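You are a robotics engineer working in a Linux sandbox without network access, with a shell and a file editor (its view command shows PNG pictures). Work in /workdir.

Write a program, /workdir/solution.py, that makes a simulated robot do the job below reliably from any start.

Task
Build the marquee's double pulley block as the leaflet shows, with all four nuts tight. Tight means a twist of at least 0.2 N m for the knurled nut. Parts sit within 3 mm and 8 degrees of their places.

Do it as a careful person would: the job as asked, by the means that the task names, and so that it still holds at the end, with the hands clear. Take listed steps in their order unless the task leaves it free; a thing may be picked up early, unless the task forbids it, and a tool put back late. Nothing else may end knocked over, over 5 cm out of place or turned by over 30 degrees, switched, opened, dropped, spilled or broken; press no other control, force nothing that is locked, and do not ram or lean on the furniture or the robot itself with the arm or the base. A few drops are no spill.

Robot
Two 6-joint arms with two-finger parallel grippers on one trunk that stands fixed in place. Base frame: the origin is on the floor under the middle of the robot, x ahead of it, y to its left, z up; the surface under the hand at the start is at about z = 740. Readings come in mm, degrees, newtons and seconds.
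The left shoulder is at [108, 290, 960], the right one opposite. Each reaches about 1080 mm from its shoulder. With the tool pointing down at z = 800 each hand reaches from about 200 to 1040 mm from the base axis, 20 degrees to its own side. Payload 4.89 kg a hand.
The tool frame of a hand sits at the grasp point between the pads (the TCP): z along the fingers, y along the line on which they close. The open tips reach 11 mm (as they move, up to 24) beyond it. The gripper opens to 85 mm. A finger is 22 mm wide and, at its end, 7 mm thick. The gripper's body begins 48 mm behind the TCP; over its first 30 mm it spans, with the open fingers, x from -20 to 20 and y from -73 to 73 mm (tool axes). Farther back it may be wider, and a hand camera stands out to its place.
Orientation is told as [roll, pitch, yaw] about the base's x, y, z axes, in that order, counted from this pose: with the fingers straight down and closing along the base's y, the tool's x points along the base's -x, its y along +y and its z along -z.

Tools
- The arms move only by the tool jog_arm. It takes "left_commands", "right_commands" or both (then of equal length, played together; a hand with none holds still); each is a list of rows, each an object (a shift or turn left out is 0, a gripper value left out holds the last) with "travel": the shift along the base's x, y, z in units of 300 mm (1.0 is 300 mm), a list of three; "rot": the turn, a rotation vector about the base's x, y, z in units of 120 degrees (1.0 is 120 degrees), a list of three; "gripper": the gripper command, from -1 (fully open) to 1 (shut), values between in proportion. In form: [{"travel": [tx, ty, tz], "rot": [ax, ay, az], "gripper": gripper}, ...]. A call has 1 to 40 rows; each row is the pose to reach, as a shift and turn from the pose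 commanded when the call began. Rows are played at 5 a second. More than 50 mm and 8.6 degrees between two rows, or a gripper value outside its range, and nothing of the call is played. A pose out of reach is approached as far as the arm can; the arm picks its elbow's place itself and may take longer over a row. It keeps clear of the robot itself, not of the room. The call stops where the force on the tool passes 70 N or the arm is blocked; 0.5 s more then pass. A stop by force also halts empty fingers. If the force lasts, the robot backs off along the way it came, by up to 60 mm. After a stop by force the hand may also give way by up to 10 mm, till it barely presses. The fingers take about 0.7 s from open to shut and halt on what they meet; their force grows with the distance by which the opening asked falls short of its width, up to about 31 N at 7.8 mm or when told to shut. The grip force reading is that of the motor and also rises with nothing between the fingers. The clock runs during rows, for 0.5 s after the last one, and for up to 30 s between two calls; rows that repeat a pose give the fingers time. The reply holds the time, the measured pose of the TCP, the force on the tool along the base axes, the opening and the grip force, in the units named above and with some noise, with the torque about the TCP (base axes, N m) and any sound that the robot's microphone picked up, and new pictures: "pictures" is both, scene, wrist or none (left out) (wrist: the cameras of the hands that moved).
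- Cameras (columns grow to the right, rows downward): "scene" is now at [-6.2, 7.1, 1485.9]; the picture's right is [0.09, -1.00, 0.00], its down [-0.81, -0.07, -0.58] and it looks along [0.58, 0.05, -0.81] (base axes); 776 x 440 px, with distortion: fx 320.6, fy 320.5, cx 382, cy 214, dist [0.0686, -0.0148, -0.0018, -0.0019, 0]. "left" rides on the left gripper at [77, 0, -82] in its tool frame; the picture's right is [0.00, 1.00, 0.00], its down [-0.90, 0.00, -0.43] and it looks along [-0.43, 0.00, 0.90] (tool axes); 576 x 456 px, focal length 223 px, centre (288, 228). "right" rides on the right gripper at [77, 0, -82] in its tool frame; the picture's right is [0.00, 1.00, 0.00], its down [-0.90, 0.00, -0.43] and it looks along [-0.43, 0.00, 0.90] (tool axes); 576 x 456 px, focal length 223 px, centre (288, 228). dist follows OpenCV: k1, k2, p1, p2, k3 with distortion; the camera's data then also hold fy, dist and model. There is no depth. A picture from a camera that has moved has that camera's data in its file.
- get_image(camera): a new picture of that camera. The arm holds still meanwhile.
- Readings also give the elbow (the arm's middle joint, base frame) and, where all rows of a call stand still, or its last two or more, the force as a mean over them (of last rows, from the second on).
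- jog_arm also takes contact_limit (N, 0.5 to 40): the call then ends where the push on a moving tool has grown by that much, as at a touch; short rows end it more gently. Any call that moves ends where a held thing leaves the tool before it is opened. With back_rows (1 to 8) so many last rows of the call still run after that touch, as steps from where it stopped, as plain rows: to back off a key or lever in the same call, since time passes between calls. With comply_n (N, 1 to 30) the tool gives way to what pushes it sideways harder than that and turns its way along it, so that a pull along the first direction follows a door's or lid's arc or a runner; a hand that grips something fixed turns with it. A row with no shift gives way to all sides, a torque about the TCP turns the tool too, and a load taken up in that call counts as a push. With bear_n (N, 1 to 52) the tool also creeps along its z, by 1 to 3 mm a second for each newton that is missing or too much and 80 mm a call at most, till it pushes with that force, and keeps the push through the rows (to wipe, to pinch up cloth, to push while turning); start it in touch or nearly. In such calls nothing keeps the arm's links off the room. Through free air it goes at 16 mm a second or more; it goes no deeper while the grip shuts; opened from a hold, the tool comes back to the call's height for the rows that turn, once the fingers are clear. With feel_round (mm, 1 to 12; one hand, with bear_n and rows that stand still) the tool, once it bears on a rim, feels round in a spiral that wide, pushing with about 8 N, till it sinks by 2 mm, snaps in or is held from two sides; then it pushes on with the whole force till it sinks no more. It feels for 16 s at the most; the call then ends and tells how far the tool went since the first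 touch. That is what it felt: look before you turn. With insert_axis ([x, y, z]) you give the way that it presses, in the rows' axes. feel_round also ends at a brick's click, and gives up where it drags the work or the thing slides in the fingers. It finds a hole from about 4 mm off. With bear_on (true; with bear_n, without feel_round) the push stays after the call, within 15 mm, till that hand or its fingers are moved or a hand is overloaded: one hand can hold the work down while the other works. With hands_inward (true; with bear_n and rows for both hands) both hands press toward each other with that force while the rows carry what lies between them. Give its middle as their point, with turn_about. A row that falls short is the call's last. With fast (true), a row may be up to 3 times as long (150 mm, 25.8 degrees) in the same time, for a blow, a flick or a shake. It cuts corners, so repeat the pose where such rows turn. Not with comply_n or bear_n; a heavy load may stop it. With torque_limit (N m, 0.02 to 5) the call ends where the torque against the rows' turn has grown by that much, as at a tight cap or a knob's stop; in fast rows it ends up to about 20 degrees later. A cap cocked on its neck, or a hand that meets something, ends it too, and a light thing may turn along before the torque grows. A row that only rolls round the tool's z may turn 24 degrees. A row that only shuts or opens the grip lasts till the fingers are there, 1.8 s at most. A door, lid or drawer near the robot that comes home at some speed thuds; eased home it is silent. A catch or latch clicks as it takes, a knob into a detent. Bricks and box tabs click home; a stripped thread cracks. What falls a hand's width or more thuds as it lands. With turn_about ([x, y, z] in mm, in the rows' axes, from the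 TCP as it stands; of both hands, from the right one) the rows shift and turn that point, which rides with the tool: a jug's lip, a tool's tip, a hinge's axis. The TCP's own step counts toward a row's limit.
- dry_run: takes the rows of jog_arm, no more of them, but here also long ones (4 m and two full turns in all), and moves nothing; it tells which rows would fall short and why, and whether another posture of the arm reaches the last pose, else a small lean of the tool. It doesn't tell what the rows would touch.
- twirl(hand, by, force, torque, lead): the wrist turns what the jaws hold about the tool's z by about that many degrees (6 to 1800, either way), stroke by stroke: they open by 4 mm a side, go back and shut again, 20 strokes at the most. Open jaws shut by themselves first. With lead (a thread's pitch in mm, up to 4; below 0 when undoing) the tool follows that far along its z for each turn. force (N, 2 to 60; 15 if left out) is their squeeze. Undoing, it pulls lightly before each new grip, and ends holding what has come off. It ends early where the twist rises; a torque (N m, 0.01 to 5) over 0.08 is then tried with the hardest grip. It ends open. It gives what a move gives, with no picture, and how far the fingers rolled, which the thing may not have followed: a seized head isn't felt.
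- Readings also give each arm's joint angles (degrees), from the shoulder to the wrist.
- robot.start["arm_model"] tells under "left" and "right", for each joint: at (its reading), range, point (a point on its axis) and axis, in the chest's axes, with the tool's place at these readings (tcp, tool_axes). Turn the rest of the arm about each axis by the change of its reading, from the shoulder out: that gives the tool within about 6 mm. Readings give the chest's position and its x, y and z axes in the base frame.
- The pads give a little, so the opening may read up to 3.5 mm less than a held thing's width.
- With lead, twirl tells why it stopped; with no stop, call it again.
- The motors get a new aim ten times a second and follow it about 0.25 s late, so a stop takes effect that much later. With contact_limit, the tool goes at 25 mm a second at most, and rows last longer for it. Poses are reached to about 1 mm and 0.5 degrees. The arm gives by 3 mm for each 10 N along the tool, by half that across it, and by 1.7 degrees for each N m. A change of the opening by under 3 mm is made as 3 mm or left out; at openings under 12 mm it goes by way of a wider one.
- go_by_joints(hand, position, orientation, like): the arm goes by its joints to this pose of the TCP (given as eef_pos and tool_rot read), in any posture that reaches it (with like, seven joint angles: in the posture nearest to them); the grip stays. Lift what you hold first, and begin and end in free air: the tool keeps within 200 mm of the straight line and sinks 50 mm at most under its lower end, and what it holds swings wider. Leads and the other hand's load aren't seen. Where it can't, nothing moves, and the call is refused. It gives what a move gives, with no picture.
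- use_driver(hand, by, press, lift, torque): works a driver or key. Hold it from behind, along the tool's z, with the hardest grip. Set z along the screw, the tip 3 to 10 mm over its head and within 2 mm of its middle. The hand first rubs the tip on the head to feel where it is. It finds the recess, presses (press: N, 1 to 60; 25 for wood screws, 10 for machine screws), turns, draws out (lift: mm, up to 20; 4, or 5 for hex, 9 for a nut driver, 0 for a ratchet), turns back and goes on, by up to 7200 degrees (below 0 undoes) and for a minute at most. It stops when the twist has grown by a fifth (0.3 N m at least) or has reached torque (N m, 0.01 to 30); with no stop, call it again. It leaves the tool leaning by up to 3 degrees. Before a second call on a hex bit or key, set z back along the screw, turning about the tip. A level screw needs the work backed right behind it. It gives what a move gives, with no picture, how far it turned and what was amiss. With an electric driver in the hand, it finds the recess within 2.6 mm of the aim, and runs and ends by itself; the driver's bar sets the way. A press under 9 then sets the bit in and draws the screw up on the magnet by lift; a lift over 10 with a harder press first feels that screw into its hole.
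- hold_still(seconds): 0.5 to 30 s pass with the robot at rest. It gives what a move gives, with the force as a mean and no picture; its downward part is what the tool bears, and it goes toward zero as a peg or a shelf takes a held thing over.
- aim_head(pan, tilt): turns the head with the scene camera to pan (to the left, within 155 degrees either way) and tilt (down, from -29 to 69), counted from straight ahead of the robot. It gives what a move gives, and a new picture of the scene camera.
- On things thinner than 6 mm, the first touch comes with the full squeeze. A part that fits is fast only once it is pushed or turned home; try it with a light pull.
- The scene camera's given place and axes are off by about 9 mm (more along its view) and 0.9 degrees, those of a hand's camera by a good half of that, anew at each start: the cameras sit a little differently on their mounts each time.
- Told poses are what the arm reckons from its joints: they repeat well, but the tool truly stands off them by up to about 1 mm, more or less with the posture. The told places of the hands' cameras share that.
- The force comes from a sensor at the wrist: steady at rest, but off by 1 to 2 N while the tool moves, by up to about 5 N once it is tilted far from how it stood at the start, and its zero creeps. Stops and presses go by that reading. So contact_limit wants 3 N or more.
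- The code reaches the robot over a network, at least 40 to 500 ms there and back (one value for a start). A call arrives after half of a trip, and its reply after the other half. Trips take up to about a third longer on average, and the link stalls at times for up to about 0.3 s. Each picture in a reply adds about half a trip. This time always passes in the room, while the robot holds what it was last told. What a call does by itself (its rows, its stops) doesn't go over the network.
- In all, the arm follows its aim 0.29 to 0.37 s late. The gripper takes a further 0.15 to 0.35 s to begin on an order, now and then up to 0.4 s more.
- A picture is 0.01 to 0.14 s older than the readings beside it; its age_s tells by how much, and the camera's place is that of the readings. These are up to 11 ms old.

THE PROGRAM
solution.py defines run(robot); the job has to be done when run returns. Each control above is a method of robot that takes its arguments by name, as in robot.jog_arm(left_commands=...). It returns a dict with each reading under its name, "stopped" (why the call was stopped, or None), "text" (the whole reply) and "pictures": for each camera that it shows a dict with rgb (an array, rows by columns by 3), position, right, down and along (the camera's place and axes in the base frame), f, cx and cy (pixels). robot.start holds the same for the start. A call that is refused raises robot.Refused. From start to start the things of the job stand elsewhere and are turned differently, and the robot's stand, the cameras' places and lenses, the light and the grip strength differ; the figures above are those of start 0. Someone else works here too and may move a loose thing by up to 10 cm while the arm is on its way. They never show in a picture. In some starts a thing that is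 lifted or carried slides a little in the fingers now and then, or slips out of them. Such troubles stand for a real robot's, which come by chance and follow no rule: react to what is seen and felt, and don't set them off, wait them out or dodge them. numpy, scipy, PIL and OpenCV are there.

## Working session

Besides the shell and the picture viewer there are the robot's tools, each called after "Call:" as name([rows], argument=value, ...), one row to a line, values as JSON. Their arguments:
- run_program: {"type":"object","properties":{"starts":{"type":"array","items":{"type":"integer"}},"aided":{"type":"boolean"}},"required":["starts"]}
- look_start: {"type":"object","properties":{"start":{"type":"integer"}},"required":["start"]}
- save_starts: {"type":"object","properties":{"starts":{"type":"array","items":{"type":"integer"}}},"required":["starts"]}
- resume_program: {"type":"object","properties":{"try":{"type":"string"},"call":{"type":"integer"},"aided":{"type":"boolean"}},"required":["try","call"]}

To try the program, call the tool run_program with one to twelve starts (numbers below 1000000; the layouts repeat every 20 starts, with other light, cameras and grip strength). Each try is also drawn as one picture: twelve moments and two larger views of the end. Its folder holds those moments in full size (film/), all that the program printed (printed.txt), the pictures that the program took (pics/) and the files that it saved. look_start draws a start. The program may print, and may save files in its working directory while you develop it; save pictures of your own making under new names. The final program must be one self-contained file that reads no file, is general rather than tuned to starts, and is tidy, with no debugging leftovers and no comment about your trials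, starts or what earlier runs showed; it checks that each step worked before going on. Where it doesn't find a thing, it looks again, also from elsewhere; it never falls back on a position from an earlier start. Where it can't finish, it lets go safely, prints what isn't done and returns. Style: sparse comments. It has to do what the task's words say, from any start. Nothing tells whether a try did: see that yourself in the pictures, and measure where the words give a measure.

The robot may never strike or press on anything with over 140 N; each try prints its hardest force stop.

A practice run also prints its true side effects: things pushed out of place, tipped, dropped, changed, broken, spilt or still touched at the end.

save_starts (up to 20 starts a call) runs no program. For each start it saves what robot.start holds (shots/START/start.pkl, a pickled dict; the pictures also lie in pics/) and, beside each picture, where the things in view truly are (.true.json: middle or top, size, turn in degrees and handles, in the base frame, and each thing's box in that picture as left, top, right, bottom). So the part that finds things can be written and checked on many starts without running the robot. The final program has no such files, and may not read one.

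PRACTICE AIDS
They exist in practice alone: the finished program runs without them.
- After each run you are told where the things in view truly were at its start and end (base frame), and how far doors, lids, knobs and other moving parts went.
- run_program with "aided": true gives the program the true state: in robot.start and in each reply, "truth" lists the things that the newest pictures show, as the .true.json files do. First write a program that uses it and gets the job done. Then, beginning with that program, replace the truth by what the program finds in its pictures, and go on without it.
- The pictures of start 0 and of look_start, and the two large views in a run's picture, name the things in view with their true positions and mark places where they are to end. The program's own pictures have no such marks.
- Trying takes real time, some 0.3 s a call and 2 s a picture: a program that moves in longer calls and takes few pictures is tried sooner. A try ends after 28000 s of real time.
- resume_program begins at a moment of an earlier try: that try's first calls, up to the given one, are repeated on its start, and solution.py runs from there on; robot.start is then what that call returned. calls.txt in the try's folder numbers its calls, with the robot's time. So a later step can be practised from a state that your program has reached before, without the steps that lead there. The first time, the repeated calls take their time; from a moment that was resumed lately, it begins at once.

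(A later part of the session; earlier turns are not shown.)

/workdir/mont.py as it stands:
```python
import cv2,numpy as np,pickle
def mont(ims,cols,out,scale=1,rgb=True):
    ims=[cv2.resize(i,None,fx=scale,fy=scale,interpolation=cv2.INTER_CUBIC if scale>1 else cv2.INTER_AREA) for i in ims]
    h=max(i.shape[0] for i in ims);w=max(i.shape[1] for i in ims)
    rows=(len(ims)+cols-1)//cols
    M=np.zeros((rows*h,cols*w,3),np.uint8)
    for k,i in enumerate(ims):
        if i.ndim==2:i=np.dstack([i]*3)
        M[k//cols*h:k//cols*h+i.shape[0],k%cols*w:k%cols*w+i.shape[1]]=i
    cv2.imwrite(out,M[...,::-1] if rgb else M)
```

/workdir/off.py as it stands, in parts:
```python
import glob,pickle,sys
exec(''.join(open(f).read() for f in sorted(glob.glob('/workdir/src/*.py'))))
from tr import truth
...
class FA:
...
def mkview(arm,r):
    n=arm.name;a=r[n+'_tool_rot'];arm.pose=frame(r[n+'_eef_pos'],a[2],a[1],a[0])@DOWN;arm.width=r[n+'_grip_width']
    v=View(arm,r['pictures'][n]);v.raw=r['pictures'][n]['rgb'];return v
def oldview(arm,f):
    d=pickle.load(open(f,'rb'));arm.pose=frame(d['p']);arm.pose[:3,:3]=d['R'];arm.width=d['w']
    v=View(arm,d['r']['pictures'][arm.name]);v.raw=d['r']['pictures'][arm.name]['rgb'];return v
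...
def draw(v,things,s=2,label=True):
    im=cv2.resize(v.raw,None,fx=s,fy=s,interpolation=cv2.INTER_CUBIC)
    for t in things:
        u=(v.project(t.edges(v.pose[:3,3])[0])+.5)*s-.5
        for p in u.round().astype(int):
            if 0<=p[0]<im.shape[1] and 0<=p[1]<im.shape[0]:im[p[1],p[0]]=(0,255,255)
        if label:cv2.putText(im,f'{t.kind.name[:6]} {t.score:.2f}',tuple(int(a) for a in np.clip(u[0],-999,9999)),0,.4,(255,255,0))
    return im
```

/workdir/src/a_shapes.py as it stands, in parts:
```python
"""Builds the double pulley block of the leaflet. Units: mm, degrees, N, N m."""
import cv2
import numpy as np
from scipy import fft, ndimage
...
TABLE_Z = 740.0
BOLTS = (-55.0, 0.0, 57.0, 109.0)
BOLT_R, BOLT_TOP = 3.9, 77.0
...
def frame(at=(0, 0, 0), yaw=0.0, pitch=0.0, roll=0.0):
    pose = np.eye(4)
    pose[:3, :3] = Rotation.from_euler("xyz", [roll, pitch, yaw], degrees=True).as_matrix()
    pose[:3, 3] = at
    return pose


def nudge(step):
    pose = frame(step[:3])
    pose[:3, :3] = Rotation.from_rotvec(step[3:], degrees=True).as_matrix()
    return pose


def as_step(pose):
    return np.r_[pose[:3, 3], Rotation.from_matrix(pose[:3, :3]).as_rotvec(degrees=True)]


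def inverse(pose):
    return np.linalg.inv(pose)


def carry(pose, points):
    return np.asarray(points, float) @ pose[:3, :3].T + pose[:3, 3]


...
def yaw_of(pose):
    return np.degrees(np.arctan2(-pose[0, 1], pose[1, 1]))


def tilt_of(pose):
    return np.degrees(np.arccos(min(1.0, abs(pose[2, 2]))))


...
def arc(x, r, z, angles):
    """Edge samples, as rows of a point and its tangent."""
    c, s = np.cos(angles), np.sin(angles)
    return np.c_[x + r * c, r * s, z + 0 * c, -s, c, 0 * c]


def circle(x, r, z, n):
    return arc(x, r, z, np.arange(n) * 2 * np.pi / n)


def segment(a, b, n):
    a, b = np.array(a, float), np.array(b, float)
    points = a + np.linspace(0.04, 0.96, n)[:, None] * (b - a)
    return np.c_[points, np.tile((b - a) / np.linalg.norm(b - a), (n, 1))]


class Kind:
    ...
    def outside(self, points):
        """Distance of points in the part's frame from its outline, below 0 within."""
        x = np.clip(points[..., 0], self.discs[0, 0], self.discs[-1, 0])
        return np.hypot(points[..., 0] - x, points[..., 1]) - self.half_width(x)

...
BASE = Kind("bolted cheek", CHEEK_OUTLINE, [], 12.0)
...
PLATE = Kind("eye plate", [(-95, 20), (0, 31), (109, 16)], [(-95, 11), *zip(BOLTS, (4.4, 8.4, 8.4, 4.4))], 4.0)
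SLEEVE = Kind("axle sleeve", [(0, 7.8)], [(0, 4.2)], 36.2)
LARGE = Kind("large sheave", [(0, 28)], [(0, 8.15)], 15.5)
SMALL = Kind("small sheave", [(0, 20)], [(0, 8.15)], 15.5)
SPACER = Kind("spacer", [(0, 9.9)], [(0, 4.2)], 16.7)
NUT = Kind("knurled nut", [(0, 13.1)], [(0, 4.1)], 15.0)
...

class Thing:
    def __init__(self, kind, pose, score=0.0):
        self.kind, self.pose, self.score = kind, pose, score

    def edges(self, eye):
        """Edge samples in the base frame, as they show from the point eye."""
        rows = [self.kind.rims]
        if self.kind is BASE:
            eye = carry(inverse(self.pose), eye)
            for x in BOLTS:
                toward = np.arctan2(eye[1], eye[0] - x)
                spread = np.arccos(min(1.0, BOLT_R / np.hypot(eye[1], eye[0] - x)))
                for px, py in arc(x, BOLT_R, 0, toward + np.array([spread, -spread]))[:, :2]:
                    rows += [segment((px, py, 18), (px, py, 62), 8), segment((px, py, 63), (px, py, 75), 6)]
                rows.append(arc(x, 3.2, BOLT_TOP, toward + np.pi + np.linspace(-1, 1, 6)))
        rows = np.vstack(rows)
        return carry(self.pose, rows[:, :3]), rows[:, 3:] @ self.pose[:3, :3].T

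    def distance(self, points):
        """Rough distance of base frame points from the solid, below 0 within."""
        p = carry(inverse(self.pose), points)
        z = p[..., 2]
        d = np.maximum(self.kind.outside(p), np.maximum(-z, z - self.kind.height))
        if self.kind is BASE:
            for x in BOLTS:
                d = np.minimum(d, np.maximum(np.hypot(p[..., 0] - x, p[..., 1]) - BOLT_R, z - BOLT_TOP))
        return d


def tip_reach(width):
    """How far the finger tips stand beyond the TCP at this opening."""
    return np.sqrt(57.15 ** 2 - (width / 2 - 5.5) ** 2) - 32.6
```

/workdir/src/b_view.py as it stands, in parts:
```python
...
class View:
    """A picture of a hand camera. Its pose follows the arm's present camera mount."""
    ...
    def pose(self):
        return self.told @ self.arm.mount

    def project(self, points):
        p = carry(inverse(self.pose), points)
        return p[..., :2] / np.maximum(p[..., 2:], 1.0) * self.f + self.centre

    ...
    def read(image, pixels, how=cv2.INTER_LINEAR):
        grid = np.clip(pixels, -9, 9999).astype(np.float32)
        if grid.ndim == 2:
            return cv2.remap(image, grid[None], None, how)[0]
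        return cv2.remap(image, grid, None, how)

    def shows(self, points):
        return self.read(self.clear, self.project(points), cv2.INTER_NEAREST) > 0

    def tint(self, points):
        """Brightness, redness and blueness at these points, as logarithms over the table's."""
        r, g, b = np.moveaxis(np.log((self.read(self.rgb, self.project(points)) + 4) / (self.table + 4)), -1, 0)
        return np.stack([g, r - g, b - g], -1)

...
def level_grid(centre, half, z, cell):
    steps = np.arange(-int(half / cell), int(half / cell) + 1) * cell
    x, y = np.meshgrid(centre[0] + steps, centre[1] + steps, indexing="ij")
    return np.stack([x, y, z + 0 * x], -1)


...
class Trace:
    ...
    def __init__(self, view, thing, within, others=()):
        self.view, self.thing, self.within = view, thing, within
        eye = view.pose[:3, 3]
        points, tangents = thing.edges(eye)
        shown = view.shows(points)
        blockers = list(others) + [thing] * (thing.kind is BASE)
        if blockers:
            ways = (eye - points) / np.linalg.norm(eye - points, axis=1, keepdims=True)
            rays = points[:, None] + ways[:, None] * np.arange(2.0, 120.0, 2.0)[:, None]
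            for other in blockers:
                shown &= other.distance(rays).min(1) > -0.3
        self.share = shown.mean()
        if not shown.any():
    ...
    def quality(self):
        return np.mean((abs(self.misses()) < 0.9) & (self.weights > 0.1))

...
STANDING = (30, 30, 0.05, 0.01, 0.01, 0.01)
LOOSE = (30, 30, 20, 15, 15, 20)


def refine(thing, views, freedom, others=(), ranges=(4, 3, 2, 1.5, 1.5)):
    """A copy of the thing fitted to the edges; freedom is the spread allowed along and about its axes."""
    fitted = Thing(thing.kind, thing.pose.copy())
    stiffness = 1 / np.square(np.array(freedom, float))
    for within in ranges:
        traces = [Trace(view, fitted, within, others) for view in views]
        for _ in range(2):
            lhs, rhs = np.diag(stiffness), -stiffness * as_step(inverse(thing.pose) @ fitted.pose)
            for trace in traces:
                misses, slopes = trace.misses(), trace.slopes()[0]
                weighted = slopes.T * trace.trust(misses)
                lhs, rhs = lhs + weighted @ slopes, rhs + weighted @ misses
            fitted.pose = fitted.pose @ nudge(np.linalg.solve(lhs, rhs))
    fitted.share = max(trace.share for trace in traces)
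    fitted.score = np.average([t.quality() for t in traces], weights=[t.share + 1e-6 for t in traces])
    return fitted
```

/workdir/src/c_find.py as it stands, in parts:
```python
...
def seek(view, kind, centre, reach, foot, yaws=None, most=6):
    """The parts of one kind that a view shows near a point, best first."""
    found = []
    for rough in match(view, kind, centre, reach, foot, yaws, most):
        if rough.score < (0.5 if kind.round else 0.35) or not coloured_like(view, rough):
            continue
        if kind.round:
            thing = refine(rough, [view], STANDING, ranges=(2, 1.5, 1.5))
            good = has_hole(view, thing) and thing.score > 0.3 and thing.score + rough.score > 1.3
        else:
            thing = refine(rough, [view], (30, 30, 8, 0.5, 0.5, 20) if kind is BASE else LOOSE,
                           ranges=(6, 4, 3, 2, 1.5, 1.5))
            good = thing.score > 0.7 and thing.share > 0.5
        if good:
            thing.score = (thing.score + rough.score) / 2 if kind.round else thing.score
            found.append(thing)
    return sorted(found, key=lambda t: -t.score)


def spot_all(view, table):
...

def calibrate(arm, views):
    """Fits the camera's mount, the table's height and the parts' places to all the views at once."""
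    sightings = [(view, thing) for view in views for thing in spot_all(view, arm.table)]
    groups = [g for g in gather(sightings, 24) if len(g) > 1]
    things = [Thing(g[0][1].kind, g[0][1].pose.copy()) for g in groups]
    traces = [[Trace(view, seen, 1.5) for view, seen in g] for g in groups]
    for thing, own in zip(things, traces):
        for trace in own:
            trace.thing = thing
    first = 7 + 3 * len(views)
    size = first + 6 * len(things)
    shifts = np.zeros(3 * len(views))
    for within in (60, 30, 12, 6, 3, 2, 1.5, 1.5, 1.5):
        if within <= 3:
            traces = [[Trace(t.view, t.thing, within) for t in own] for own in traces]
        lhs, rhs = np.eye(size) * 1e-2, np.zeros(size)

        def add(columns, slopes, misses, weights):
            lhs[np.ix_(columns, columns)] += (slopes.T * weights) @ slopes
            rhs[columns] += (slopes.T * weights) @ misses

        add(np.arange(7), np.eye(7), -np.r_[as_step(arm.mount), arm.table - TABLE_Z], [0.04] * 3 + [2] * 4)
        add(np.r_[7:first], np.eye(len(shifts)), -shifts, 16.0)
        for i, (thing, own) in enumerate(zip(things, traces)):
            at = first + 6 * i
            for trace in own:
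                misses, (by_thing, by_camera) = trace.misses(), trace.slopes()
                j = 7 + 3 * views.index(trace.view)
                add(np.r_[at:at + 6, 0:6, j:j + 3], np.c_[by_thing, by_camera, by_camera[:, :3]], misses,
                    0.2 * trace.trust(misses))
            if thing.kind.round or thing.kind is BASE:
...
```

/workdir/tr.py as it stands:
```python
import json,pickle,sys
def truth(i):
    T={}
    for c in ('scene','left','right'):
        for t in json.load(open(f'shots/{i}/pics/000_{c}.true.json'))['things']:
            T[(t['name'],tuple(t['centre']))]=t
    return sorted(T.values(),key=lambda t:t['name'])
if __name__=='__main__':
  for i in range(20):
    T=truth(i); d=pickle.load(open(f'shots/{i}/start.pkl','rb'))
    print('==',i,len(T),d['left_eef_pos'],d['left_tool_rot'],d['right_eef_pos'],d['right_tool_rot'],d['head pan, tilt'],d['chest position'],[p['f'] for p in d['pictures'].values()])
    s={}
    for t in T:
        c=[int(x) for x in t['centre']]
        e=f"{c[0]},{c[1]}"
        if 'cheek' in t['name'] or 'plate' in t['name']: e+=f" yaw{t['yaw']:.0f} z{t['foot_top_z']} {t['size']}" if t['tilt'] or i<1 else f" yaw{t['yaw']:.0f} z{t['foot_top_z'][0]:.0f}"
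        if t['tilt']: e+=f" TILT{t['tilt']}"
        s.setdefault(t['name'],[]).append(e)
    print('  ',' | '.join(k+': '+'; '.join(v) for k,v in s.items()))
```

```bash
cd /workdir; d=runs/005_start9; sed -n '/^spacer/,/^knurled/p' $d/log.txt | grep '^off\|\. -7\.\]\|\. -3\.\]\|limit' | sed 's/grip.*rel/rel/; s/^ *#[0-9]* [0-9.]*s\/[0-9]* jog_a l//; s/ M .* w/ w/; s/\] \[[^]]*\] F/] F/' | cut -c1-130;  sed -n '/^knurled/,$p' $d/log.txt | grep -v '^left\|^right\|^chest\|^head\|^time\|pic left' | sed 's/grip.*rel/rel/;s/jog_a l//'| cut -c1-520 | grep -v '14\.\]'; grep -m1 -o "stopped in row.*" $d/log.txt
cat >> off.py <<'E'
import json,os
def load_calls(d):
    f=open(d+'/calls.pkl','rb');out=[]
    while True:
        try:out.append(pickle.load(f))
        except EOFError:return out
def run_views(d,mounts={}):
    """views of a try by call number"""
    files=[f for f in sorted(glob.glob(d+'/pics/*.png'),key=lambda f:int(os.path.basename(f).split('_')[0])) if not os.path.basename(f).startswith('000')]
    arms={n:FA(n) for n in('left','right')};V={};last=None
    for n,m in mounts.items():arms[n].mount=nudge(np.array(m))
    calls=load_calls(d)
    files=files[len(files)-sum(c[1]=='get_image' for c in calls):]
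    for n,name,kw,r in calls:
        if name=='get_image':
            f=files.pop(0)
            if kw['camera']=='scene' or last is None:continue
            p=json.load(open(f[:-3]+'json'));p['rgb']=cv2.imread(f)[...,::-1].copy()
            V[n]=mkview(arms[kw['camera']],dict(last,pictures={kw['camera']:p}))
        elif 'left_eef_pos' in r:last=r
    return V
E
python3 - <<'E'
from off import *
V=run_views('runs/005_start9',dict(left=[ 3.14,0.64,6.37,-0.03,-0.39,0.5 ]));print(list(V))
K=list(V);sel=[K[i] for i in(7,9,16,18,25,27,34,36,38,40,42,43)]
mont([V[k].raw[190:320,215:360] for k in sel],4,'pics/a.png',3.2)
E
```

```text
off 0 rel [-0.55 -0.94  4.77]
off 0 rel [ 0.71 -0.27  3.77]
 7 [ 0.  0. -7.]  -> [643.7, 95.9, 840.3] F [-0.1, 0.1, 1.6] w 20.0 22.7  
 4 [ 0.  0. -3.]  -> [643.5, 95.8, 837.3] F [0.2, 0.1, 1.5] w 20.0 23.1  
 4 [ 0.  0. -3.]  -> [643.6, 95.7, 834.4] F [-0.2, 0.3, 1.2] w 20.0 22.8  
off 0.5 rel [-0.4   1.15  4.27]
 7 [ 0.  0. -7.]  -> [642.8, 97.0, 840.7] F [0.3, 0.5, 0.2] w 20.0 22.6  
 4 [ 0.  0. -3.]  -> [642.7, 97.0, 838.0] F [-0.2, 0.2, 0.6] w 20.0 22.7  
 4 [ 0.  0. -3.]  -> [642.7, 96.7, 834.7] F [0.0, 0.5, 1.1] w 20.0 22.6  
off 1 rel [-0.19  0.26  4.73]
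 7 [ 0.  0. -7.]  -> [643.0, 97.6, 840.6] F [0.1, 0.4, 0.8] w 20.0 22.7  
 4 [ 0.  0. -3.]  -> [642.9, 97.6, 837.9] F [-0.1, 0.3, 0.9] w 20.0 22.6  
 4 [ 0.  0. -3.]  -> [643.1, 97.5, 835.0] F [0.2, 0.2, 1.1] w 20.0 22.6  
off 1.5 rel [0.08 0.2  4.42]
 7 [ 0.  0. -7.]  -> [643.4, 97.2, 840.7] F [0.1, 0.8, 1.1] w 20.0 22.6  
 4 [ 0.  0. -3.]  -> [643.5, 97.3, 838.0] F [0.0, 0.7, 1.1] w 20.0 22.8  
 4 [ 0.  0. -3.]  -> [643.4, 97.4, 834.4] F [0.5, 0.9, 0.4] w 20.0 23.4  
off 2.2 rel [0.27 2.1  4.15]
 7 [ 0.  0. -7.]  -> [644.0, 99.3, 844.5] F [-0.2, -0.9, 8.9] w 20.0 23.4  
 14 [  0.   0. -66.] {'contact_limit': 5} -> [643.5, 97.4, 828.8] F [0.4, -0.1, 0.6] was asked; the commanded pose now lies on the
 6 [ 0.  0. -6.] {'contact_limit': 3} -> [643.5, 97.2, 823.0] F [-0.2, -0.1, 1.1] w 20.0 23.2  
off 0 rel [-0.28  0.67  4.14]
off 0 rel [-0.32 -0.05  3.8 ]
 7 [ 0.  0. -7.]  -> [617.6, 145.7, 806.5] F [-0.2, 0.3, 0.3] w 55.6 22.2  
 4 [ 0.  0. -3.]  -> [617.5, 145.5, 803.6] F [-0.5, 0.1, 0.3] w 55.6 21.7  
 4 [ 0.  0. -3.]  -> [617.4, 145.5, 800.4] F [-0.1, 0.4, 0.6] w 55.6 22.2  
off 0.5 rel [-0.2   0.07  4.37]
 7 [ 0.  0. -7.]  -> [617.7, 145.6, 807.1] F [0.4, 0.2, 0.8] w 55.6 21.9  
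 4 [ 0.  0. -3.]  -> [617.9, 145.6, 804.0] F [0.3, 0.7, 0.8] w 55.6 22.4  
 4 [ 0.  0. -3.]  -> [617.7, 145.5, 801.0] F [1.1, 0.6, 1.5] w 55.6 22.3  
off 1 rel [0.03 1.35 3.84]
 7 [ 0.  0. -7.]  -> [618.0, 146.7, 811.0] F [-1.3, 1.2, 9.8] w 55.6 22.2  
off 1.5 rel [0.33 1.8  3.81]
 7 [ 0.  0. -7.]  -> [618.6, 147.0, 811.0] F [-1.9, 0.6, 10.5] w 55.6 21.9  
off 2.2 rel [0.13 2.4  3.84]
 7 [ 0.  0. -7.]  -> [618.5, 147.7, 811.1] F [-2.1, 1.1, 9.9] w 55.6 21.9  
 14 [  0.   0. -66.] {'contact_limit': 5} -> [618.6, 145.8, 810.5] F [-0.3, 0.2, 1.0] was asked; the commanded pose now lies on th
 6 [ 0.  0. -6.] {'contact_limit': 3} -> [618.6, 145.6, 804.8] F [-0.2, 0.1, 1.2] w 55.6 22.1  
knurled nut [483.95  83.22 740.31] 0.93
  #182 292.8s/359  2 [ -0.45   0.42 -73.75]  -> [483.3, 83.0, 806.3] [-0.3, 0.0, -0.1] F [-0.2, 0.1, 1.1] M [0.03, -0.04, 0.01] w 40.5 0.0  
  #183 294.8s/361  5 [  0.65   0.22 -39.45]  -> [484.6, 83.7, 767.1] [0.1, 0.0, 0.3] F [-0.4, -0.5, 1.4] M [0.12, -0.06, 0.01] w 40.5 0.1  
near [484.13  83.19 740.32] 0.78 [482.79  83.06 741.95] [483.47  83.12 741.17]
grip [ 0.47 -0.55 26.78]
  #185 296.8s/363  1 [0. 0. 0.]  -> [484.6, 83.8, 767.2] [0.1, 0.0, 0.3] F [-0.4, -0.4, 1.5] M [0.13, -0.08, 0.01] w 25.6 23.0  
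  #186 298.9s/366  6 [  0.   0. 100.]  -> [484.9, 83.2, 867.6] [0.1, 0.0, 0.3] F [0.0, 0.3, 0.4] M [0.0, -0.03, -0.02] w 25.6 23.0  
  #187 300.7s/368  4 [ 80.13 158.91   0.83]  -> [564.8, 242.4, 867.8] [0.1, 0.0, 0.3] F [0.1, -0.4, 0.6] M [0.09, -0.01, 0.0] w 25.6 22.4  
  #188 302.6s/370  5 [  0.26  -0.35 -20.37]  -> [564.9, 241.9, 847.8] [0.1, 0.0, 0.3] F [-0.2, 0.0, 0.9] M [0.05, -0.03, 0.01] w 25.6 22.9  
off 0 rel [-0.59  0.9   4.12]
  #190 304.7s/373  3 [ 0.58 -0.9  -0.12]  -> [565.6, 240.8, 847.6] [0.1, 0.0, 0.3] F [0.2, -0.2, 0.5] M [0.08, 0.02, -0.01] w 25.6 22.8  
off 0 rel [ 0.22 -0.22  3.99]
  #192 307.5s/378  7 [ 0.  0. -7.]  -> [565.8, 240.9, 840.3] [0.1, 0.0, 0.3] F [0.1, 0.2, 0.9] M [0.01, 0.02, 0.0] w 25.6 22.8  
  #193 309.2s/380  4 [ 0.  0. -3.]  -> [565.7, 240.6, 837.3] [0.1, 0.0, 0.3] F [0.2, 0.4, 0.7] M [0.03, 0.01, 0.0] w 25.6 22.6  
  #194 310.9s/384  4 [ 0.  0. -3.]  -> [566.3, 241.0, 836.3] [0.0, 0.0, 0.3] F [-0.7, 0.5, 5.5] M [0.03, 0.02, 0.0] w 25.6 23.1  
  #196 314.0s/389  3 [-0.42  0.32 -0.09]  -> [565.9, 241.2, 847.7] [0.3, 0.1, 0.3] F [-0.1, 0.2, -1.7] M [0.15, 0.02, 0.01] w 25.6 22.6  
off 0.5 rel [ 0.73 -1.62  3.98]
  #198 316.8s/396  7 [ 0.  0. -7.]  -> [565.1, 241.5, 841.1] [-0.1, -0.1, 0.2] F [0.0, 0.2, 0.0] M [0.02, 0.02, -0.02] w 25.6 23.0  
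  #199 318.6s/399  4 [ 0.  0. -3.]  -> [564.9, 241.2, 838.6] [-0.1, -0.1, 0.2] F [0.3, -0.1, 0.3] M [0.02, 0.03, -0.04] w 25.6 22.6  
  #200 320.3s/403  4 [ 0.  0. -3.]  -> [565.2, 241.5, 836.4] [-0.1, -0.1, 0.2] F [0.1, 0.2, 1.9] M [-0.01, 0.04, 0.01] w 25.6 22.9  
  #202 323.5s/410  3 [-0.08  2.52 -1.38]  -> [564.9, 243.5, 848.1] [-0.6, -0.2, 0.2] F [0.5, -0.5, -0.6] M [0.02, 0.02, -0.01] w 26.0 23.0  
off 1 rel [ 1.89 -1.73  4.09]
  #204 326.3s/416  7 [ 0.  0. -7.]  -> [564.6, 243.7, 840.4] [-0.2, 0.1, 0.2] F [-0.1, 0.5, -0.2] M [-0.12, -0.04, -0.02] w 25.6 22.4  
  #205 328.0s/419  4 [ 0.  0. -3.]  -> [564.9, 243.8, 838.3] [-0.2, 0.1, 0.2] F [-0.2, 0.9, -0.4] M [-0.12, -0.01, -0.03] w 25.6 22.5  
  #206 329.7s/422  4 [ 0.  0. -3.]  -> [564.8, 243.9, 835.5] [-0.2, 0.1, 0.2] F [-0.1, 0.7, 3.0] M [-0.04, -0.02, -0.01] w 25.6 22.8  
  #208 332.8s/427  3 [-2.    2.61 -1.38]  -> [562.8, 246.2, 848.1] [-0.2, -0.1, 0.2] F [0.4, 0.2, 0.0] M [0.0, 0.05, -0.01] w 25.6 23.1  
off 1.5 rel [-1.    0.96  3.42]
  #210 335.6s/432  7 [ 0.  0. -7.]  -> [562.9, 246.2, 843.7] [-0.3, -0.2, 0.2] F [-0.7, 0.6, 8.1] M [-0.01, 0.03, -0.01] w 25.6 22.5  
  #212 338.6s/436  3 [ 0.84  1.3  -5.82]  -> [563.4, 247.8, 849.1] [0.2, 0.0, 0.2] F [-0.1, 0.2, 0.4] M [0.02, -0.02, 0.0] w 25.6 23.2  
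off 2.2 rel [-0.47  2.88  4.42]
  #214 341.4s/441  7 [ 0.  0. -7.]  -> [563.7, 247.8, 843.7] [0.1, 0.0, 0.2] F [-1.1, -0.4, 5.8] M [0.12, -0.04, 0.0] w 25.6 22.9  
  #216 344.5s/446  3 [ 0.27 -2.73 -7.02]  -> [564.1, 244.4, 848.9] [-0.3, 0.1, 0.7] F [0.3, 0.1, 0.3] M [0.05, 0.05, 0.0] w 25.6 22.5  
  #218 346.1s/448  1 [-0.36  0.4  -0.13]  -> [563.4, 245.4, 848.5] [0.3, 0.0, 0.1] F [0.3, 0.0, 0.6] M [0.03, 0.04, 0.01] w 25.6 22.5  
  #219 348.7s/452  15 [  0.   0. -15.] {'contact_limit': 3} -> [564.1, 245.3, 842.7] [0.3, 0.0, 0.1] F [0.3, -0.5, 1.5] M [0.01, -0.07, 0.01] w 25.6 22.8 stopped in row 9 (left hand): the force on the tool changed by as much as was asked; the commanded pose now lies on the row's line, as far along as the tool got ["stopped in row 9 (left hand): the force on the tool changed by as much as was asked; the commanded pose now lies on the row's line, as far along as the tool got"]
  #220 378.8s/486 twirl l   {'hand': 'left', 'by': 360, 'force': 15, 'torque': 0.3, 'lead': 1.25} -> [564.2, 246.0, 842.3] [0.9, -0.2, -0.3] F [-0.5, -0.3, 0.9] M [0.08, -0.09, 0.0] w 38.8 0.1  ['fingers rolled: 360.0', 'strokes: 4']
fingers rolled: 360.0
strokes: 4
  #222 409.6s/523 twirl l   {'hand': 'left', 'by': 360, 'force': 15, 'torque': 0.3, 'lead': 1.25} -> [563.5, 245.9, 842.0] [1.4, -0.2, 0.0] F [-0.8, 0.0, 1.0] M [0.05, -0.13, 0.0] w 38.8 0.0  ['fingers rolled: 360.0', 'strokes: 4']
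fingers rolled: 360.0
strokes: 4
  #224 411.8s/526  1 [0. 0. 0.]  -> [563.6, 245.7, 841.2] [1.4, -0.2, 0.0] F [-0.6, -0.6, 1.8] M [0.12, -0.09, 0.01] w 35.6 0.1  
  #225 413.3s/527  3 [  0.   0. 100.]  -> [563.2, 246.0, 942.0] [1.4, -0.3, 0.0] F [0.3, 0.2, 1.2] M [0.02, 0.02, -0.01] w 35.6 0.0  
stopped in row 5 (left hand): the force on the tool changed by as much as was asked; the commanded pose now lies on the row's line, as far along as the tool got ["stopped in row 5 (left hand): the force on the tool changed by as much as was asked; the commanded pose now lies on the row's line, as far along as the tool got"]
[3, 5, 7, 9, 11, 13, 45, 48, 53, 55, 61, 67, 73, 79, 83, 90, 93, 98, 100, 106, 112, 118, 124, 128, 135, 138, 143, 145, 152, 159, 164, 169, 174, 181, 184, 189, 191, 197, 203, 209, 213, 217, 221, 223]
```

View /workdir/pics/a.png

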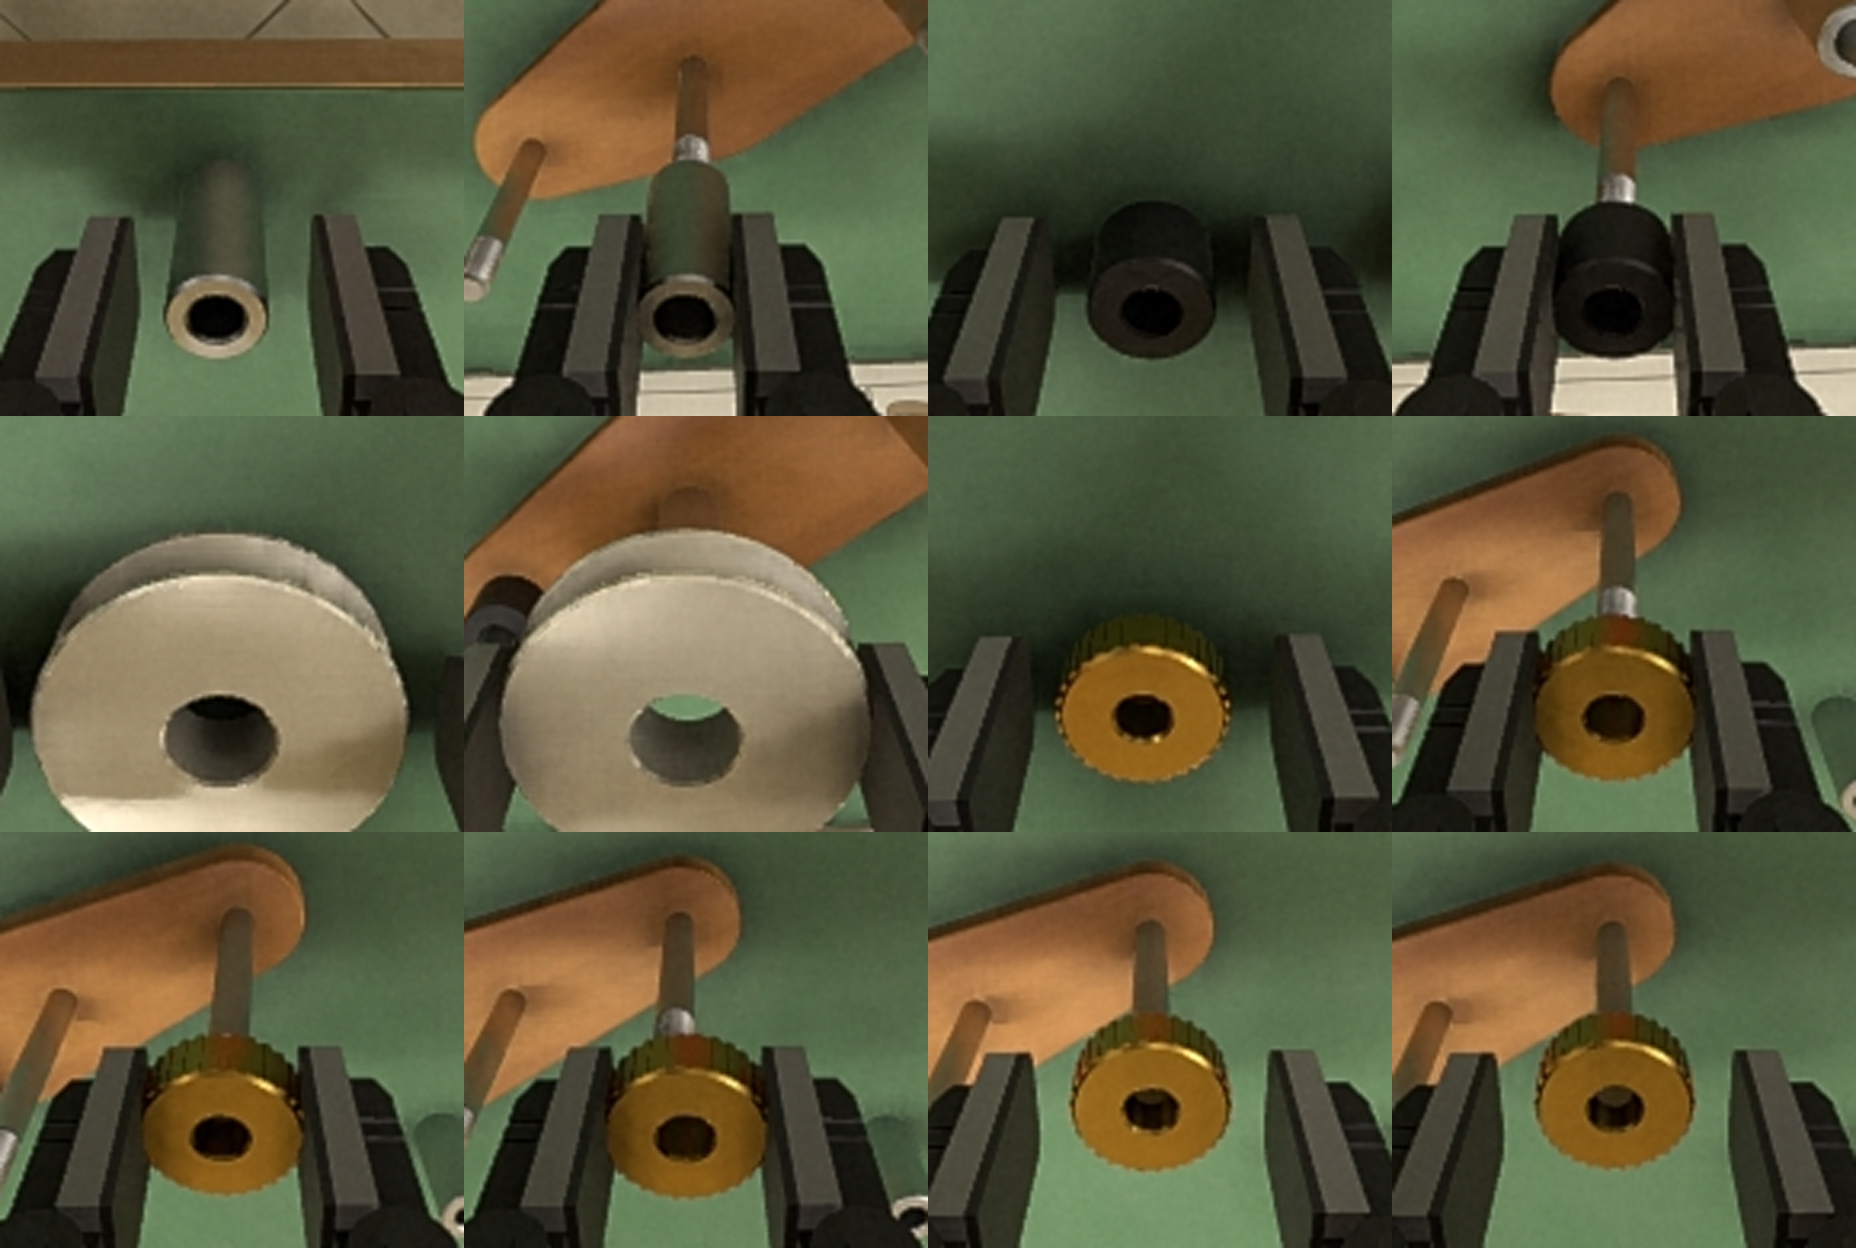

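```bash
cd /workdir; cat > t4.py <<'E'
from off import *
import time
ims=[];im2=[];C={}
for st in(0,1,4,6,15,17):
  for n in('left','right'):
    a=FA(n);a.table=740.;t0=time.time()
    V=[oldview(a,f'runs/004_start{st}/x_{n}_{t}.pkl') for t in 's0 s1 s2 s3 c0 c1 c2 c3 c4'.split()]
    F=calibrate(a,V);print(st,n,as_step(a.mount),round(a.table,2),len(F),round(time.time()-t0,1))
    C[st,n]=(a.mount,a.table,[(f.kind.name,f.pose) for f in F])
    if n=='right':
        p=[f for f in F if f.kind is PLATE][0];print(p.pose[:3,3],tilt_of(p.pose))
        g=carry(p.pose,level_grid((0,-50),140,0,.5));im=View.read(V[1].raw,V[1].project(g),cv2.INTER_CUBIC).copy()
        im[::40,::4]=255;im[::4,::40]=255;ims.append(im)
pickle.dump(C,open('cal004.pkl','wb'))
mont(ims,3,'pics/a.png')
E
python3 t4.py
```

```text
0 left [-3.61 -3.39 -2.09  0.14 -0.17  0.87] 739.88 11 8.1
0 right [ 3.54 -0.15  3.59  0.32 -0.15  0.15] 739.52 7 6.3
[ 658.41 -197.48  755.48] 0.9886275286151004
1 left [-3.16 -0.58 -9.55 -0.05 -0.06  0.24] 739.75 10 7.8
1 right [-1.51 -0.43 -1.56  0.05 -0.25 -0.84] 739.91 11 7.5
[ 727.07 -290.03  755.9 ] 0.47578671463463884
4 left [ 3.88 -3.17  0.48 -0.28  0.18  0.12] 739.67 14 7.7
4 right [ 2.13  3.85 -6.81 -0.34  0.37 -0.17] 740.06 8 6.7
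[ 544.74 -259.79  755.63] 0.270139884239589
6 left [ 4.43 -0.17  6.91  0.13 -0.03  0.27] 740.1 13 8.0
6 right [ 6.24 -3.58 -1.    0.27  0.05  0.5 ] 739.94 8 6.2
[ 572.21 -329.01  755.78] 0.17101664416905035
15 left [ 2.21  1.83 -3.1  -0.14  0.2  -0.36] 739.71 13 7.4
15 right [-2.75 -7.1  -5.69 -0.12 -0.03  0.18] 739.8 8 6.5
[ 715.62 -240.64  755.65] 0.3834715628774067
17 left [ 2.21 -3.73  2.91 -0.16 -0.31 -0.49] 739.48 11 7.5
17 right [-2.96  5.6   5.17  0.39 -0.46 -0.4 ] 739.98 7 7.0
[ 729.84 -220.46  756.  ] 0.21488934354944522
```

View /workdir/pics/a.png

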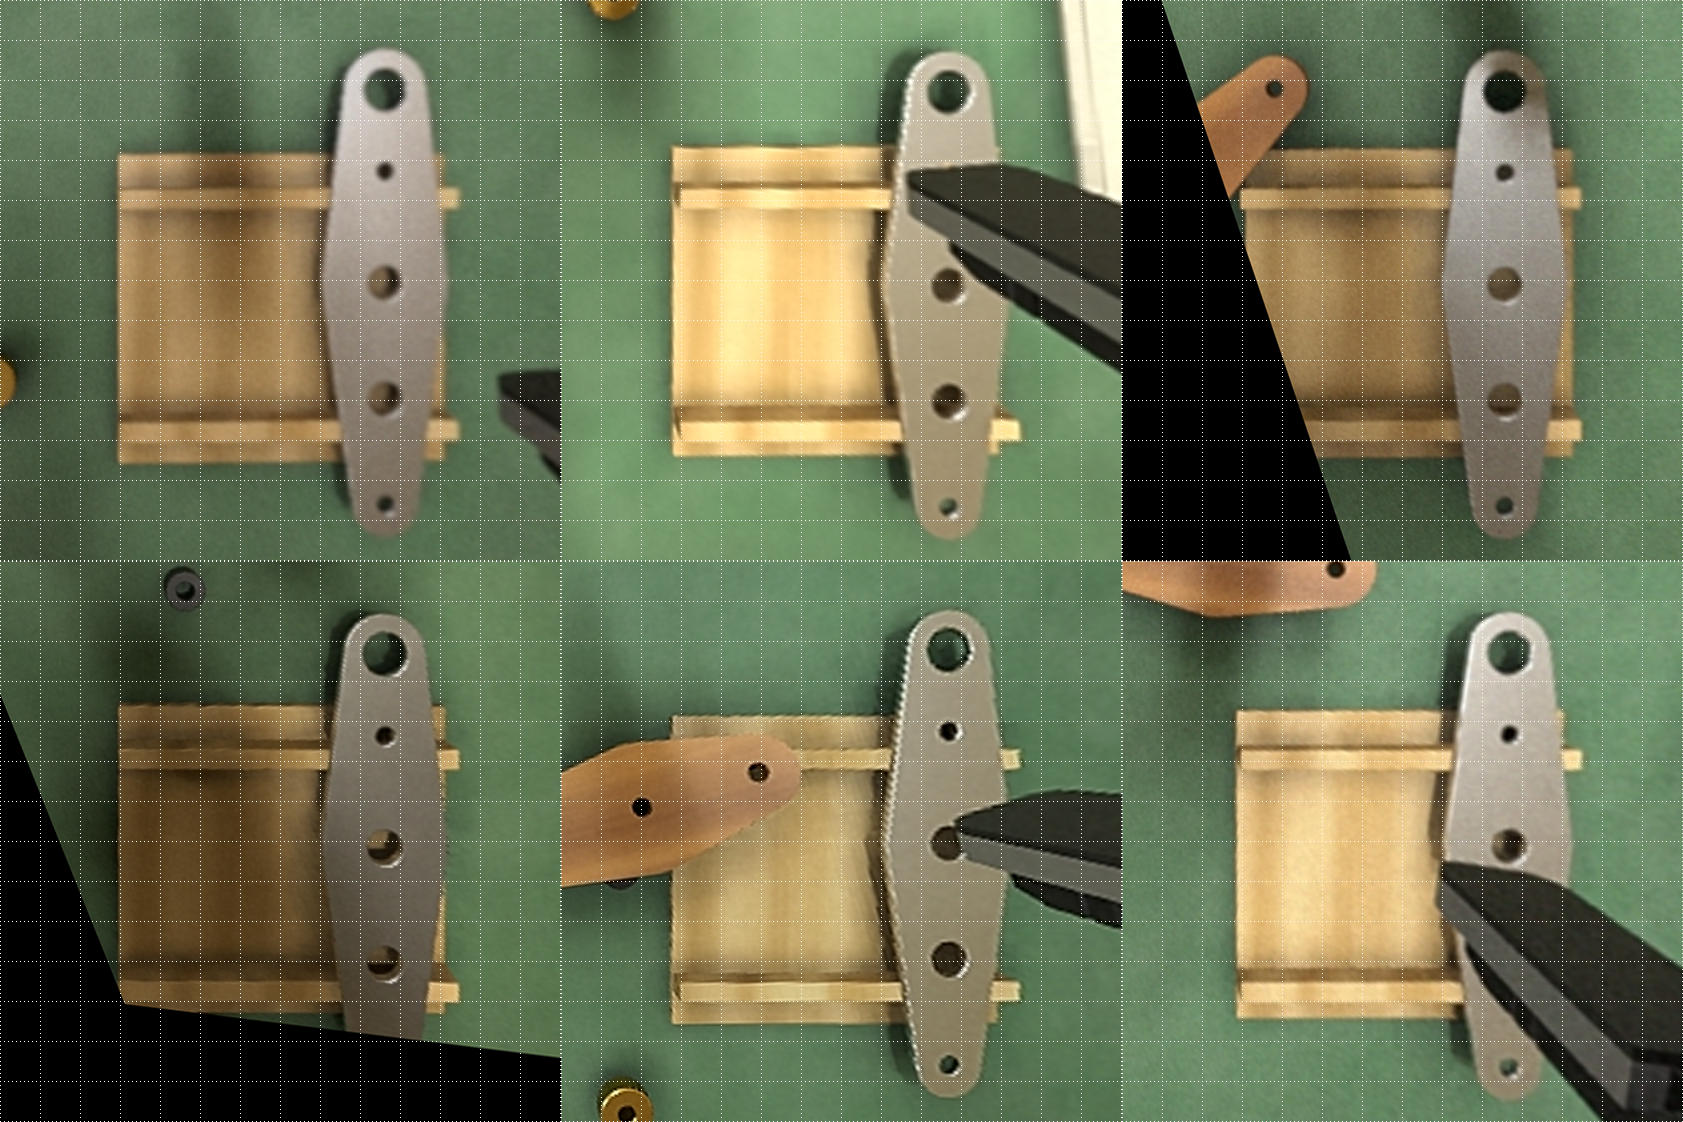

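```bash
cd /workdir; python3 - <<'E'
s=open('src/a_shapes.py').read()
a=s.index("class Thing:");b=s.index("def tip_reach")
s=s[:a]+'''class Thing:
    def __init__(self, kind, pose, score=0.0):
        self.kind, self.pose, self.score, self.share = kind, pose, score, 1.0

    def edges(self, eye):
        """Edge samples in the thing's frame, as they show from the point eye in that frame."""
        return self.kind.rims

    def depth(self, p):
        return np.maximum(self.kind.outside(p), np.maximum(-p[..., 2], p[..., 2] - self.kind.height))

    def distance(self, points):
        """Rough distance of base frame points from the solid, below 0 within."""
        return self.depth(carry(inverse(self.pose), points))

    def at(self, pose):
        moved = copy.copy(self)
        moved.pose = pose
        return moved


class Block(Thing):
    """The bolted cheek with the parts fitted so far, whose poses count from it."""

    def __init__(self, pose):
        super().__init__(BASE, pose)
        self.parts = []

    def edges(self, eye):
        rows = [BASE.rims] + [part.kind.rims + np.r_[part.pose[:3, 3], 0, 0, 0] for part in self.parts]
        for x in BOLTS:
            toward = np.arctan2(eye[1], eye[0] - x)
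            spread = np.arccos(min(1.0, BOLT_R / np.hypot(eye[1], eye[0] - x)))
            for px, py in arc(x, BOLT_R, 0, toward + np.array([spread, -spread]))[:, :2]:
                rows += [segment((px, py, 18), (px, py, 62), 8), segment((px, py, 63), (px, py, 75), 6)]
            rows.append(arc(x, 3.2, BOLT_TOP, toward + np.pi + np.linspace(-1, 1, 6)))
        return np.vstack(rows)

    def depth(self, p):
        bolts = [np.maximum(np.hypot(p[..., 0] - x, p[..., 1]) - BOLT_R, p[..., 2] - BOLT_TOP) for x in BOLTS]
        return np.min([super().depth(p)] + bolts + [part.distance(p) for part in self.parts], 0)


class Rack:
    """The board with two rails on which the eye plate lies."""
    BOXES = (((17, -46, -13), (82, 85, 3)), ((-41, -46, -8), (5, 85, 8)), ((75, -46, -8), (5, 85, 8)))

    def __init__(self, plate):
        self.pose = frame(plate.pose[:3, 3], yaw_of(plate.pose))

    def distance(self, points):
        p = carry(inverse(self.pose), points)
        return np.min([(abs(p - middle) - half).max(-1) for middle, half in self.BOXES], 0)


class Leaflet:
    """The tent card. Its frame lies in the middle of its front foot, x pointing into it."""
    LEAN, HALF_WIDTH = np.radians(14), 230.0

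    def __init__(self, pose):
        self.pose = pose

    def distance(self, points):
        p = carry(inverse(self.pose), points)
        return np.maximum(p[..., 2] * np.sin(self.LEAN) - p[..., 0] * np.cos(self.LEAN), abs(p[..., 1]) - self.HALF_WIDTH)


'''+s[b:]+'''def hand_points(narrow, wide):
    """Points on the fingers at two openings and on the gripper, camera and wrist, in the tool's frame."""
    points = [(x, y, z) for x in (-20, 20) for y in (0, 36, 73) for z in (-48, -78)]
    points += [(x, y, z) for x in (60, 102) for y in (0, 25) for z in (-62, -110)]
    for width in (narrow, wide):
        y, tip = width / 2, tip_reach(width)
        for half, thick, back in ((11, 7.5, 0), (11, 7.5, 9), (11, 14, 18), (11, 16, 30), (19, 28, 42)):
            points += [(x, y + dy, tip - back) for x in np.linspace(-half, half, 5) for dy in (0, thick / 2, thick)]
    points = np.array(points, float)
    wrist = [circle(0, r, z, 12)[:, :3] for r, z in ((42, -80), (45, -150), (75, -200), (75, -290))]
    return np.vstack([points, points * (1, -1, 1)] + wrist)


'''
s=s.replace('import cv2\n','import copy\n\nimport cv2\n',1)
s=s.replace('[(0, 7.8)], [(0, 4.2)], 36.2','[(0, 7.9)], [(0, 4.35)], 36.2').replace('[(0, 9.9)], [(0, 4.2)], 16.7','[(0, 9.95)], [(0, 4.35)], 16.7')
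open('src/a_shapes.py','w').write(s)

s=open('src/b_view.py').read()
s=s.replace("""        points, tangents = thing.edges(eye)
""","""        edges = thing.edges(carry(inverse(thing.pose), eye))
        points, tangents = carry(thing.pose, edges[:, :3]), edges[:, 3:] @ thing.pose[:3, :3].T
""").replace("fitted = Thing(thing.kind, thing.pose.copy())","fitted = thing.at(thing.pose)")
open('src/b_view.py','w').write(s)

s=open('src/c_find.py').read()
s=s.replace("""            thing = refine(rough, [view], (30, 30, 8, 0.5, 0.5, 20) if kind is BASE else LOOSE,
                           ranges=(6, 4, 3, 2, 1.5, 1.5))""","""            guess, freedom = (Block(rough.pose), (30, 30, 8, 0.5, 0.5, 20)) if kind is BASE else (rough, LOOSE)
            thing = refine(guess, [view], freedom, ranges=WIDE)""")
s=s.replace("things = [Thing(g[0][1].kind, g[0][1].pose.copy()) for g in groups]","things = [copy.copy(g[0][1]) for g in groups]")
s=s.replace("-shifts, 16.0)","-shifts, np.repeat([4 if tilt_of(v.tool) > 5 else 25 for v in views], 3))")
s=s.replace('''def calibrate(arm, views):
    """Fits the camera's mount, the table's height and the parts' places to all the views at once."""
    sightings = [(view, thing) for view in views for thing in spot_all(view, arm.table)]
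''','''def calibrate(arm, views, sightings):
    """Fits the camera's mount, the table's height and the parts' places to all the views at once."""
''')
s=s.replace("""    for thing, own in zip(things, traces):
        thing.score = sum(trace.quality() > 0.7 for trace in own)
    return [thing for thing in things if thing.score >= 2]
""","""    return {trace.view for own in traces for trace in own if trace.quality() > 0.7}


class Floor:
    """A map of the table: where it was seen bare, and where white."""
    CELL = 4.0

    def __init__(self):
        self.grid = level_grid((500, 0), 800, TABLE_Z, self.CELL)
        self.bare = np.zeros(self.grid.shape[:2], bool)
        self.white = self.bare.copy()

    def add(self, view):
        bright, red, blue = np.moveaxis(view.tint(self.grid), -1, 0)
        shown = view.shows(self.grid) & (np.linalg.norm(self.grid - view.pose[:3, 3], axis=-1) < 620)
        self.bare |= shown & (abs(red - 0.01) < 0.11) & (abs(blue + 0.03) < 0.14) & (bright > -1.2)
        self.white |= shown & (bright > 0.1) & (red > 0.12) & (red < 0.4) & (blue > 0.06)

    def room(self, points):
        """The distance from these points to the nearest spot that is not bare table."""
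        room = ndimage.distance_transform_edt(ndimage.median_filter(self.bare, 3)) * self.CELL
        cells = (np.asarray(points)[..., :2] - self.grid[0, 0, :2]) / self.CELL
        return ndimage.map_coordinates(room, np.moveaxis(cells, -1, 0), order=1)

    def leaflet(self):
        """The longest straight border that has bare table before it and white paper behind it."""
        paper = self.white & ~self.bare
        border = self.grid[paper & ~np.roll(paper, 1, 0) & np.roll(self.bare, 4, 0) & ~np.roll(self.bare, -20, 0)][:, :2]
        best = border[:0]
        for angle in np.radians(np.arange(-50, 50.1, 1.0)):
            across = border @ (np.cos(angle), np.sin(angle))
            in_line = abs(across[:, None] - across) < 5
            if len(border) and in_line.sum(1).max() > len(best):
                best = border[in_line[in_line.sum(1).argmax()]]
        if len(best) < 35:
            return None
        slope, x = np.polyfit(best[:, 1], best[:, 0], 1)
        y = np.percentile(best[:, 1], [3, 97]).mean()
        return Leaflet(frame((x + slope * y, y, TABLE_Z), -np.degrees(np.arctan(slope))))
""")
open('src/c_find.py','w').write(s)
s=open('src/b_view.py').read()
s=s.replace("LOOSE = (30, 30, 20, 15, 15, 20)\n","LOOSE = (30, 30, 20, 15, 15, 20)\nWIDE = (7, 5, 4, 3, 2, 1.5, 1.5)\n")
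open('src/b_view.py','w').write(s)
s=open('off.py').read()
s=s.replace("v.project(t.edges(v.pose[:3,3])[0])","v.project(carry(t.pose,t.edges(carry(inverse(t.pose),v.pose[:3,3]))[:,:3]))").replace("/workdir/src/*.py","/workdir/src/[a-z]_*.py")
open('off.py','w').write(s)
E
python3 - <<'E'
from off import *
# leaflet geometry from the scene pictures
for st in (0,1,3,9,12,15,16):
    r=pickle.load(open(f'shots/{st}/start.pkl','rb'));c=r['pictures']['scene'];im=c['rgb'].astype(int)
    m=((im[...,2]>0.78*im[...,0])&(im[...,0]>0.93*im[...,1])&(im[...,1]>130)).astype(np.uint8);m[175:]=0;m[:,:170]=0;m[:,520:]=0
    cs=max(cv2.findContours(m,0,2)[0],key=cv2.contourArea);q=cv2.approxPolyDP(cv2.convexHull(cs),8,True)[:,0].astype(float)
    if len(q)!=4:print(st,len(q));continue
    K=np.array([[c['f'],0,c['cx']-.5],[0,c['fy'],c['cy']-.5],[0,0,1]]);u=cv2.undistortPoints(q[:,None],K,c['dist'])[:,0]
    d=u[:,:1]*c['right']+u[:,1:]*c['down']+c['along'];o=np.argsort(-q[:,1]);P=c['position']
    b=[P+d[i]*(740-P[2])/d[i][2] for i in sorted(o[:2],key=lambda i:q[i,0])];t=[d[i] for i in sorted(o[2:],key=lambda i:q[i,0])]
    k=np.linalg.lstsq(np.c_[t[0],-t[1]],b[0]-b[1],rcond=None)[0];up=(P+(k[0]*t[0]+k[1]*t[1])/2)-(b[0]+b[1])/2
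    print(st,b[0],b[1],np.linalg.norm(b[0]-b[1]).round(),up,np.degrees(np.arctan2(np.hypot(*up[:2]),up[2])).round(1))
E
```

```text
0 [812.54 368.67 740.  ] [817.85 -52.01 740.  ] 421.0 [135.69  -0.53 271.42] 26.6
1 [789.45 144.14 740.  ] [ 794.38 -273.71  740.  ] 418.0 [148.22   0.39 260.68] 29.6
3 [757.96 310.87 740.  ] [ 742.02 -100.16  740.  ] 411.0 [151.62  -3.41 254.  ] 30.8
9 [756.57 316.23 740.  ] [ 771.78 -105.06  740.  ] 422.0 [139.18   4.65 269.75] 27.3
12 [679.41 228.65 740.  ] [ 718.54 -186.45  740.  ] 417.0 [142.75  12.14 253.53] 29.5
15 [843.94 367.59 740.  ] [871.83 -48.01 740.  ] 417.0 [163.2   13.6  247.41] 33.5
16 [808.34 304.29 740.  ] [ 829.21 -122.67  740.  ] 427.0 [ 98.54  -7.64 284.89] 19.1  File "<stdin>", line 110
    ""","""    return {trace.view for own in traces for trace in own if trace.quality() > 0.7}
        ^^^^^^^^^^^^^^^^^^^^^^^^^^^^^^^^^^^^^^^^^^^^^^^^^^^^^^^^^^^^^^^^^^^^^^^^^^^^^^^^^^^^^^
SyntaxError: invalid syntax. Perhaps you forgot a comma?
```

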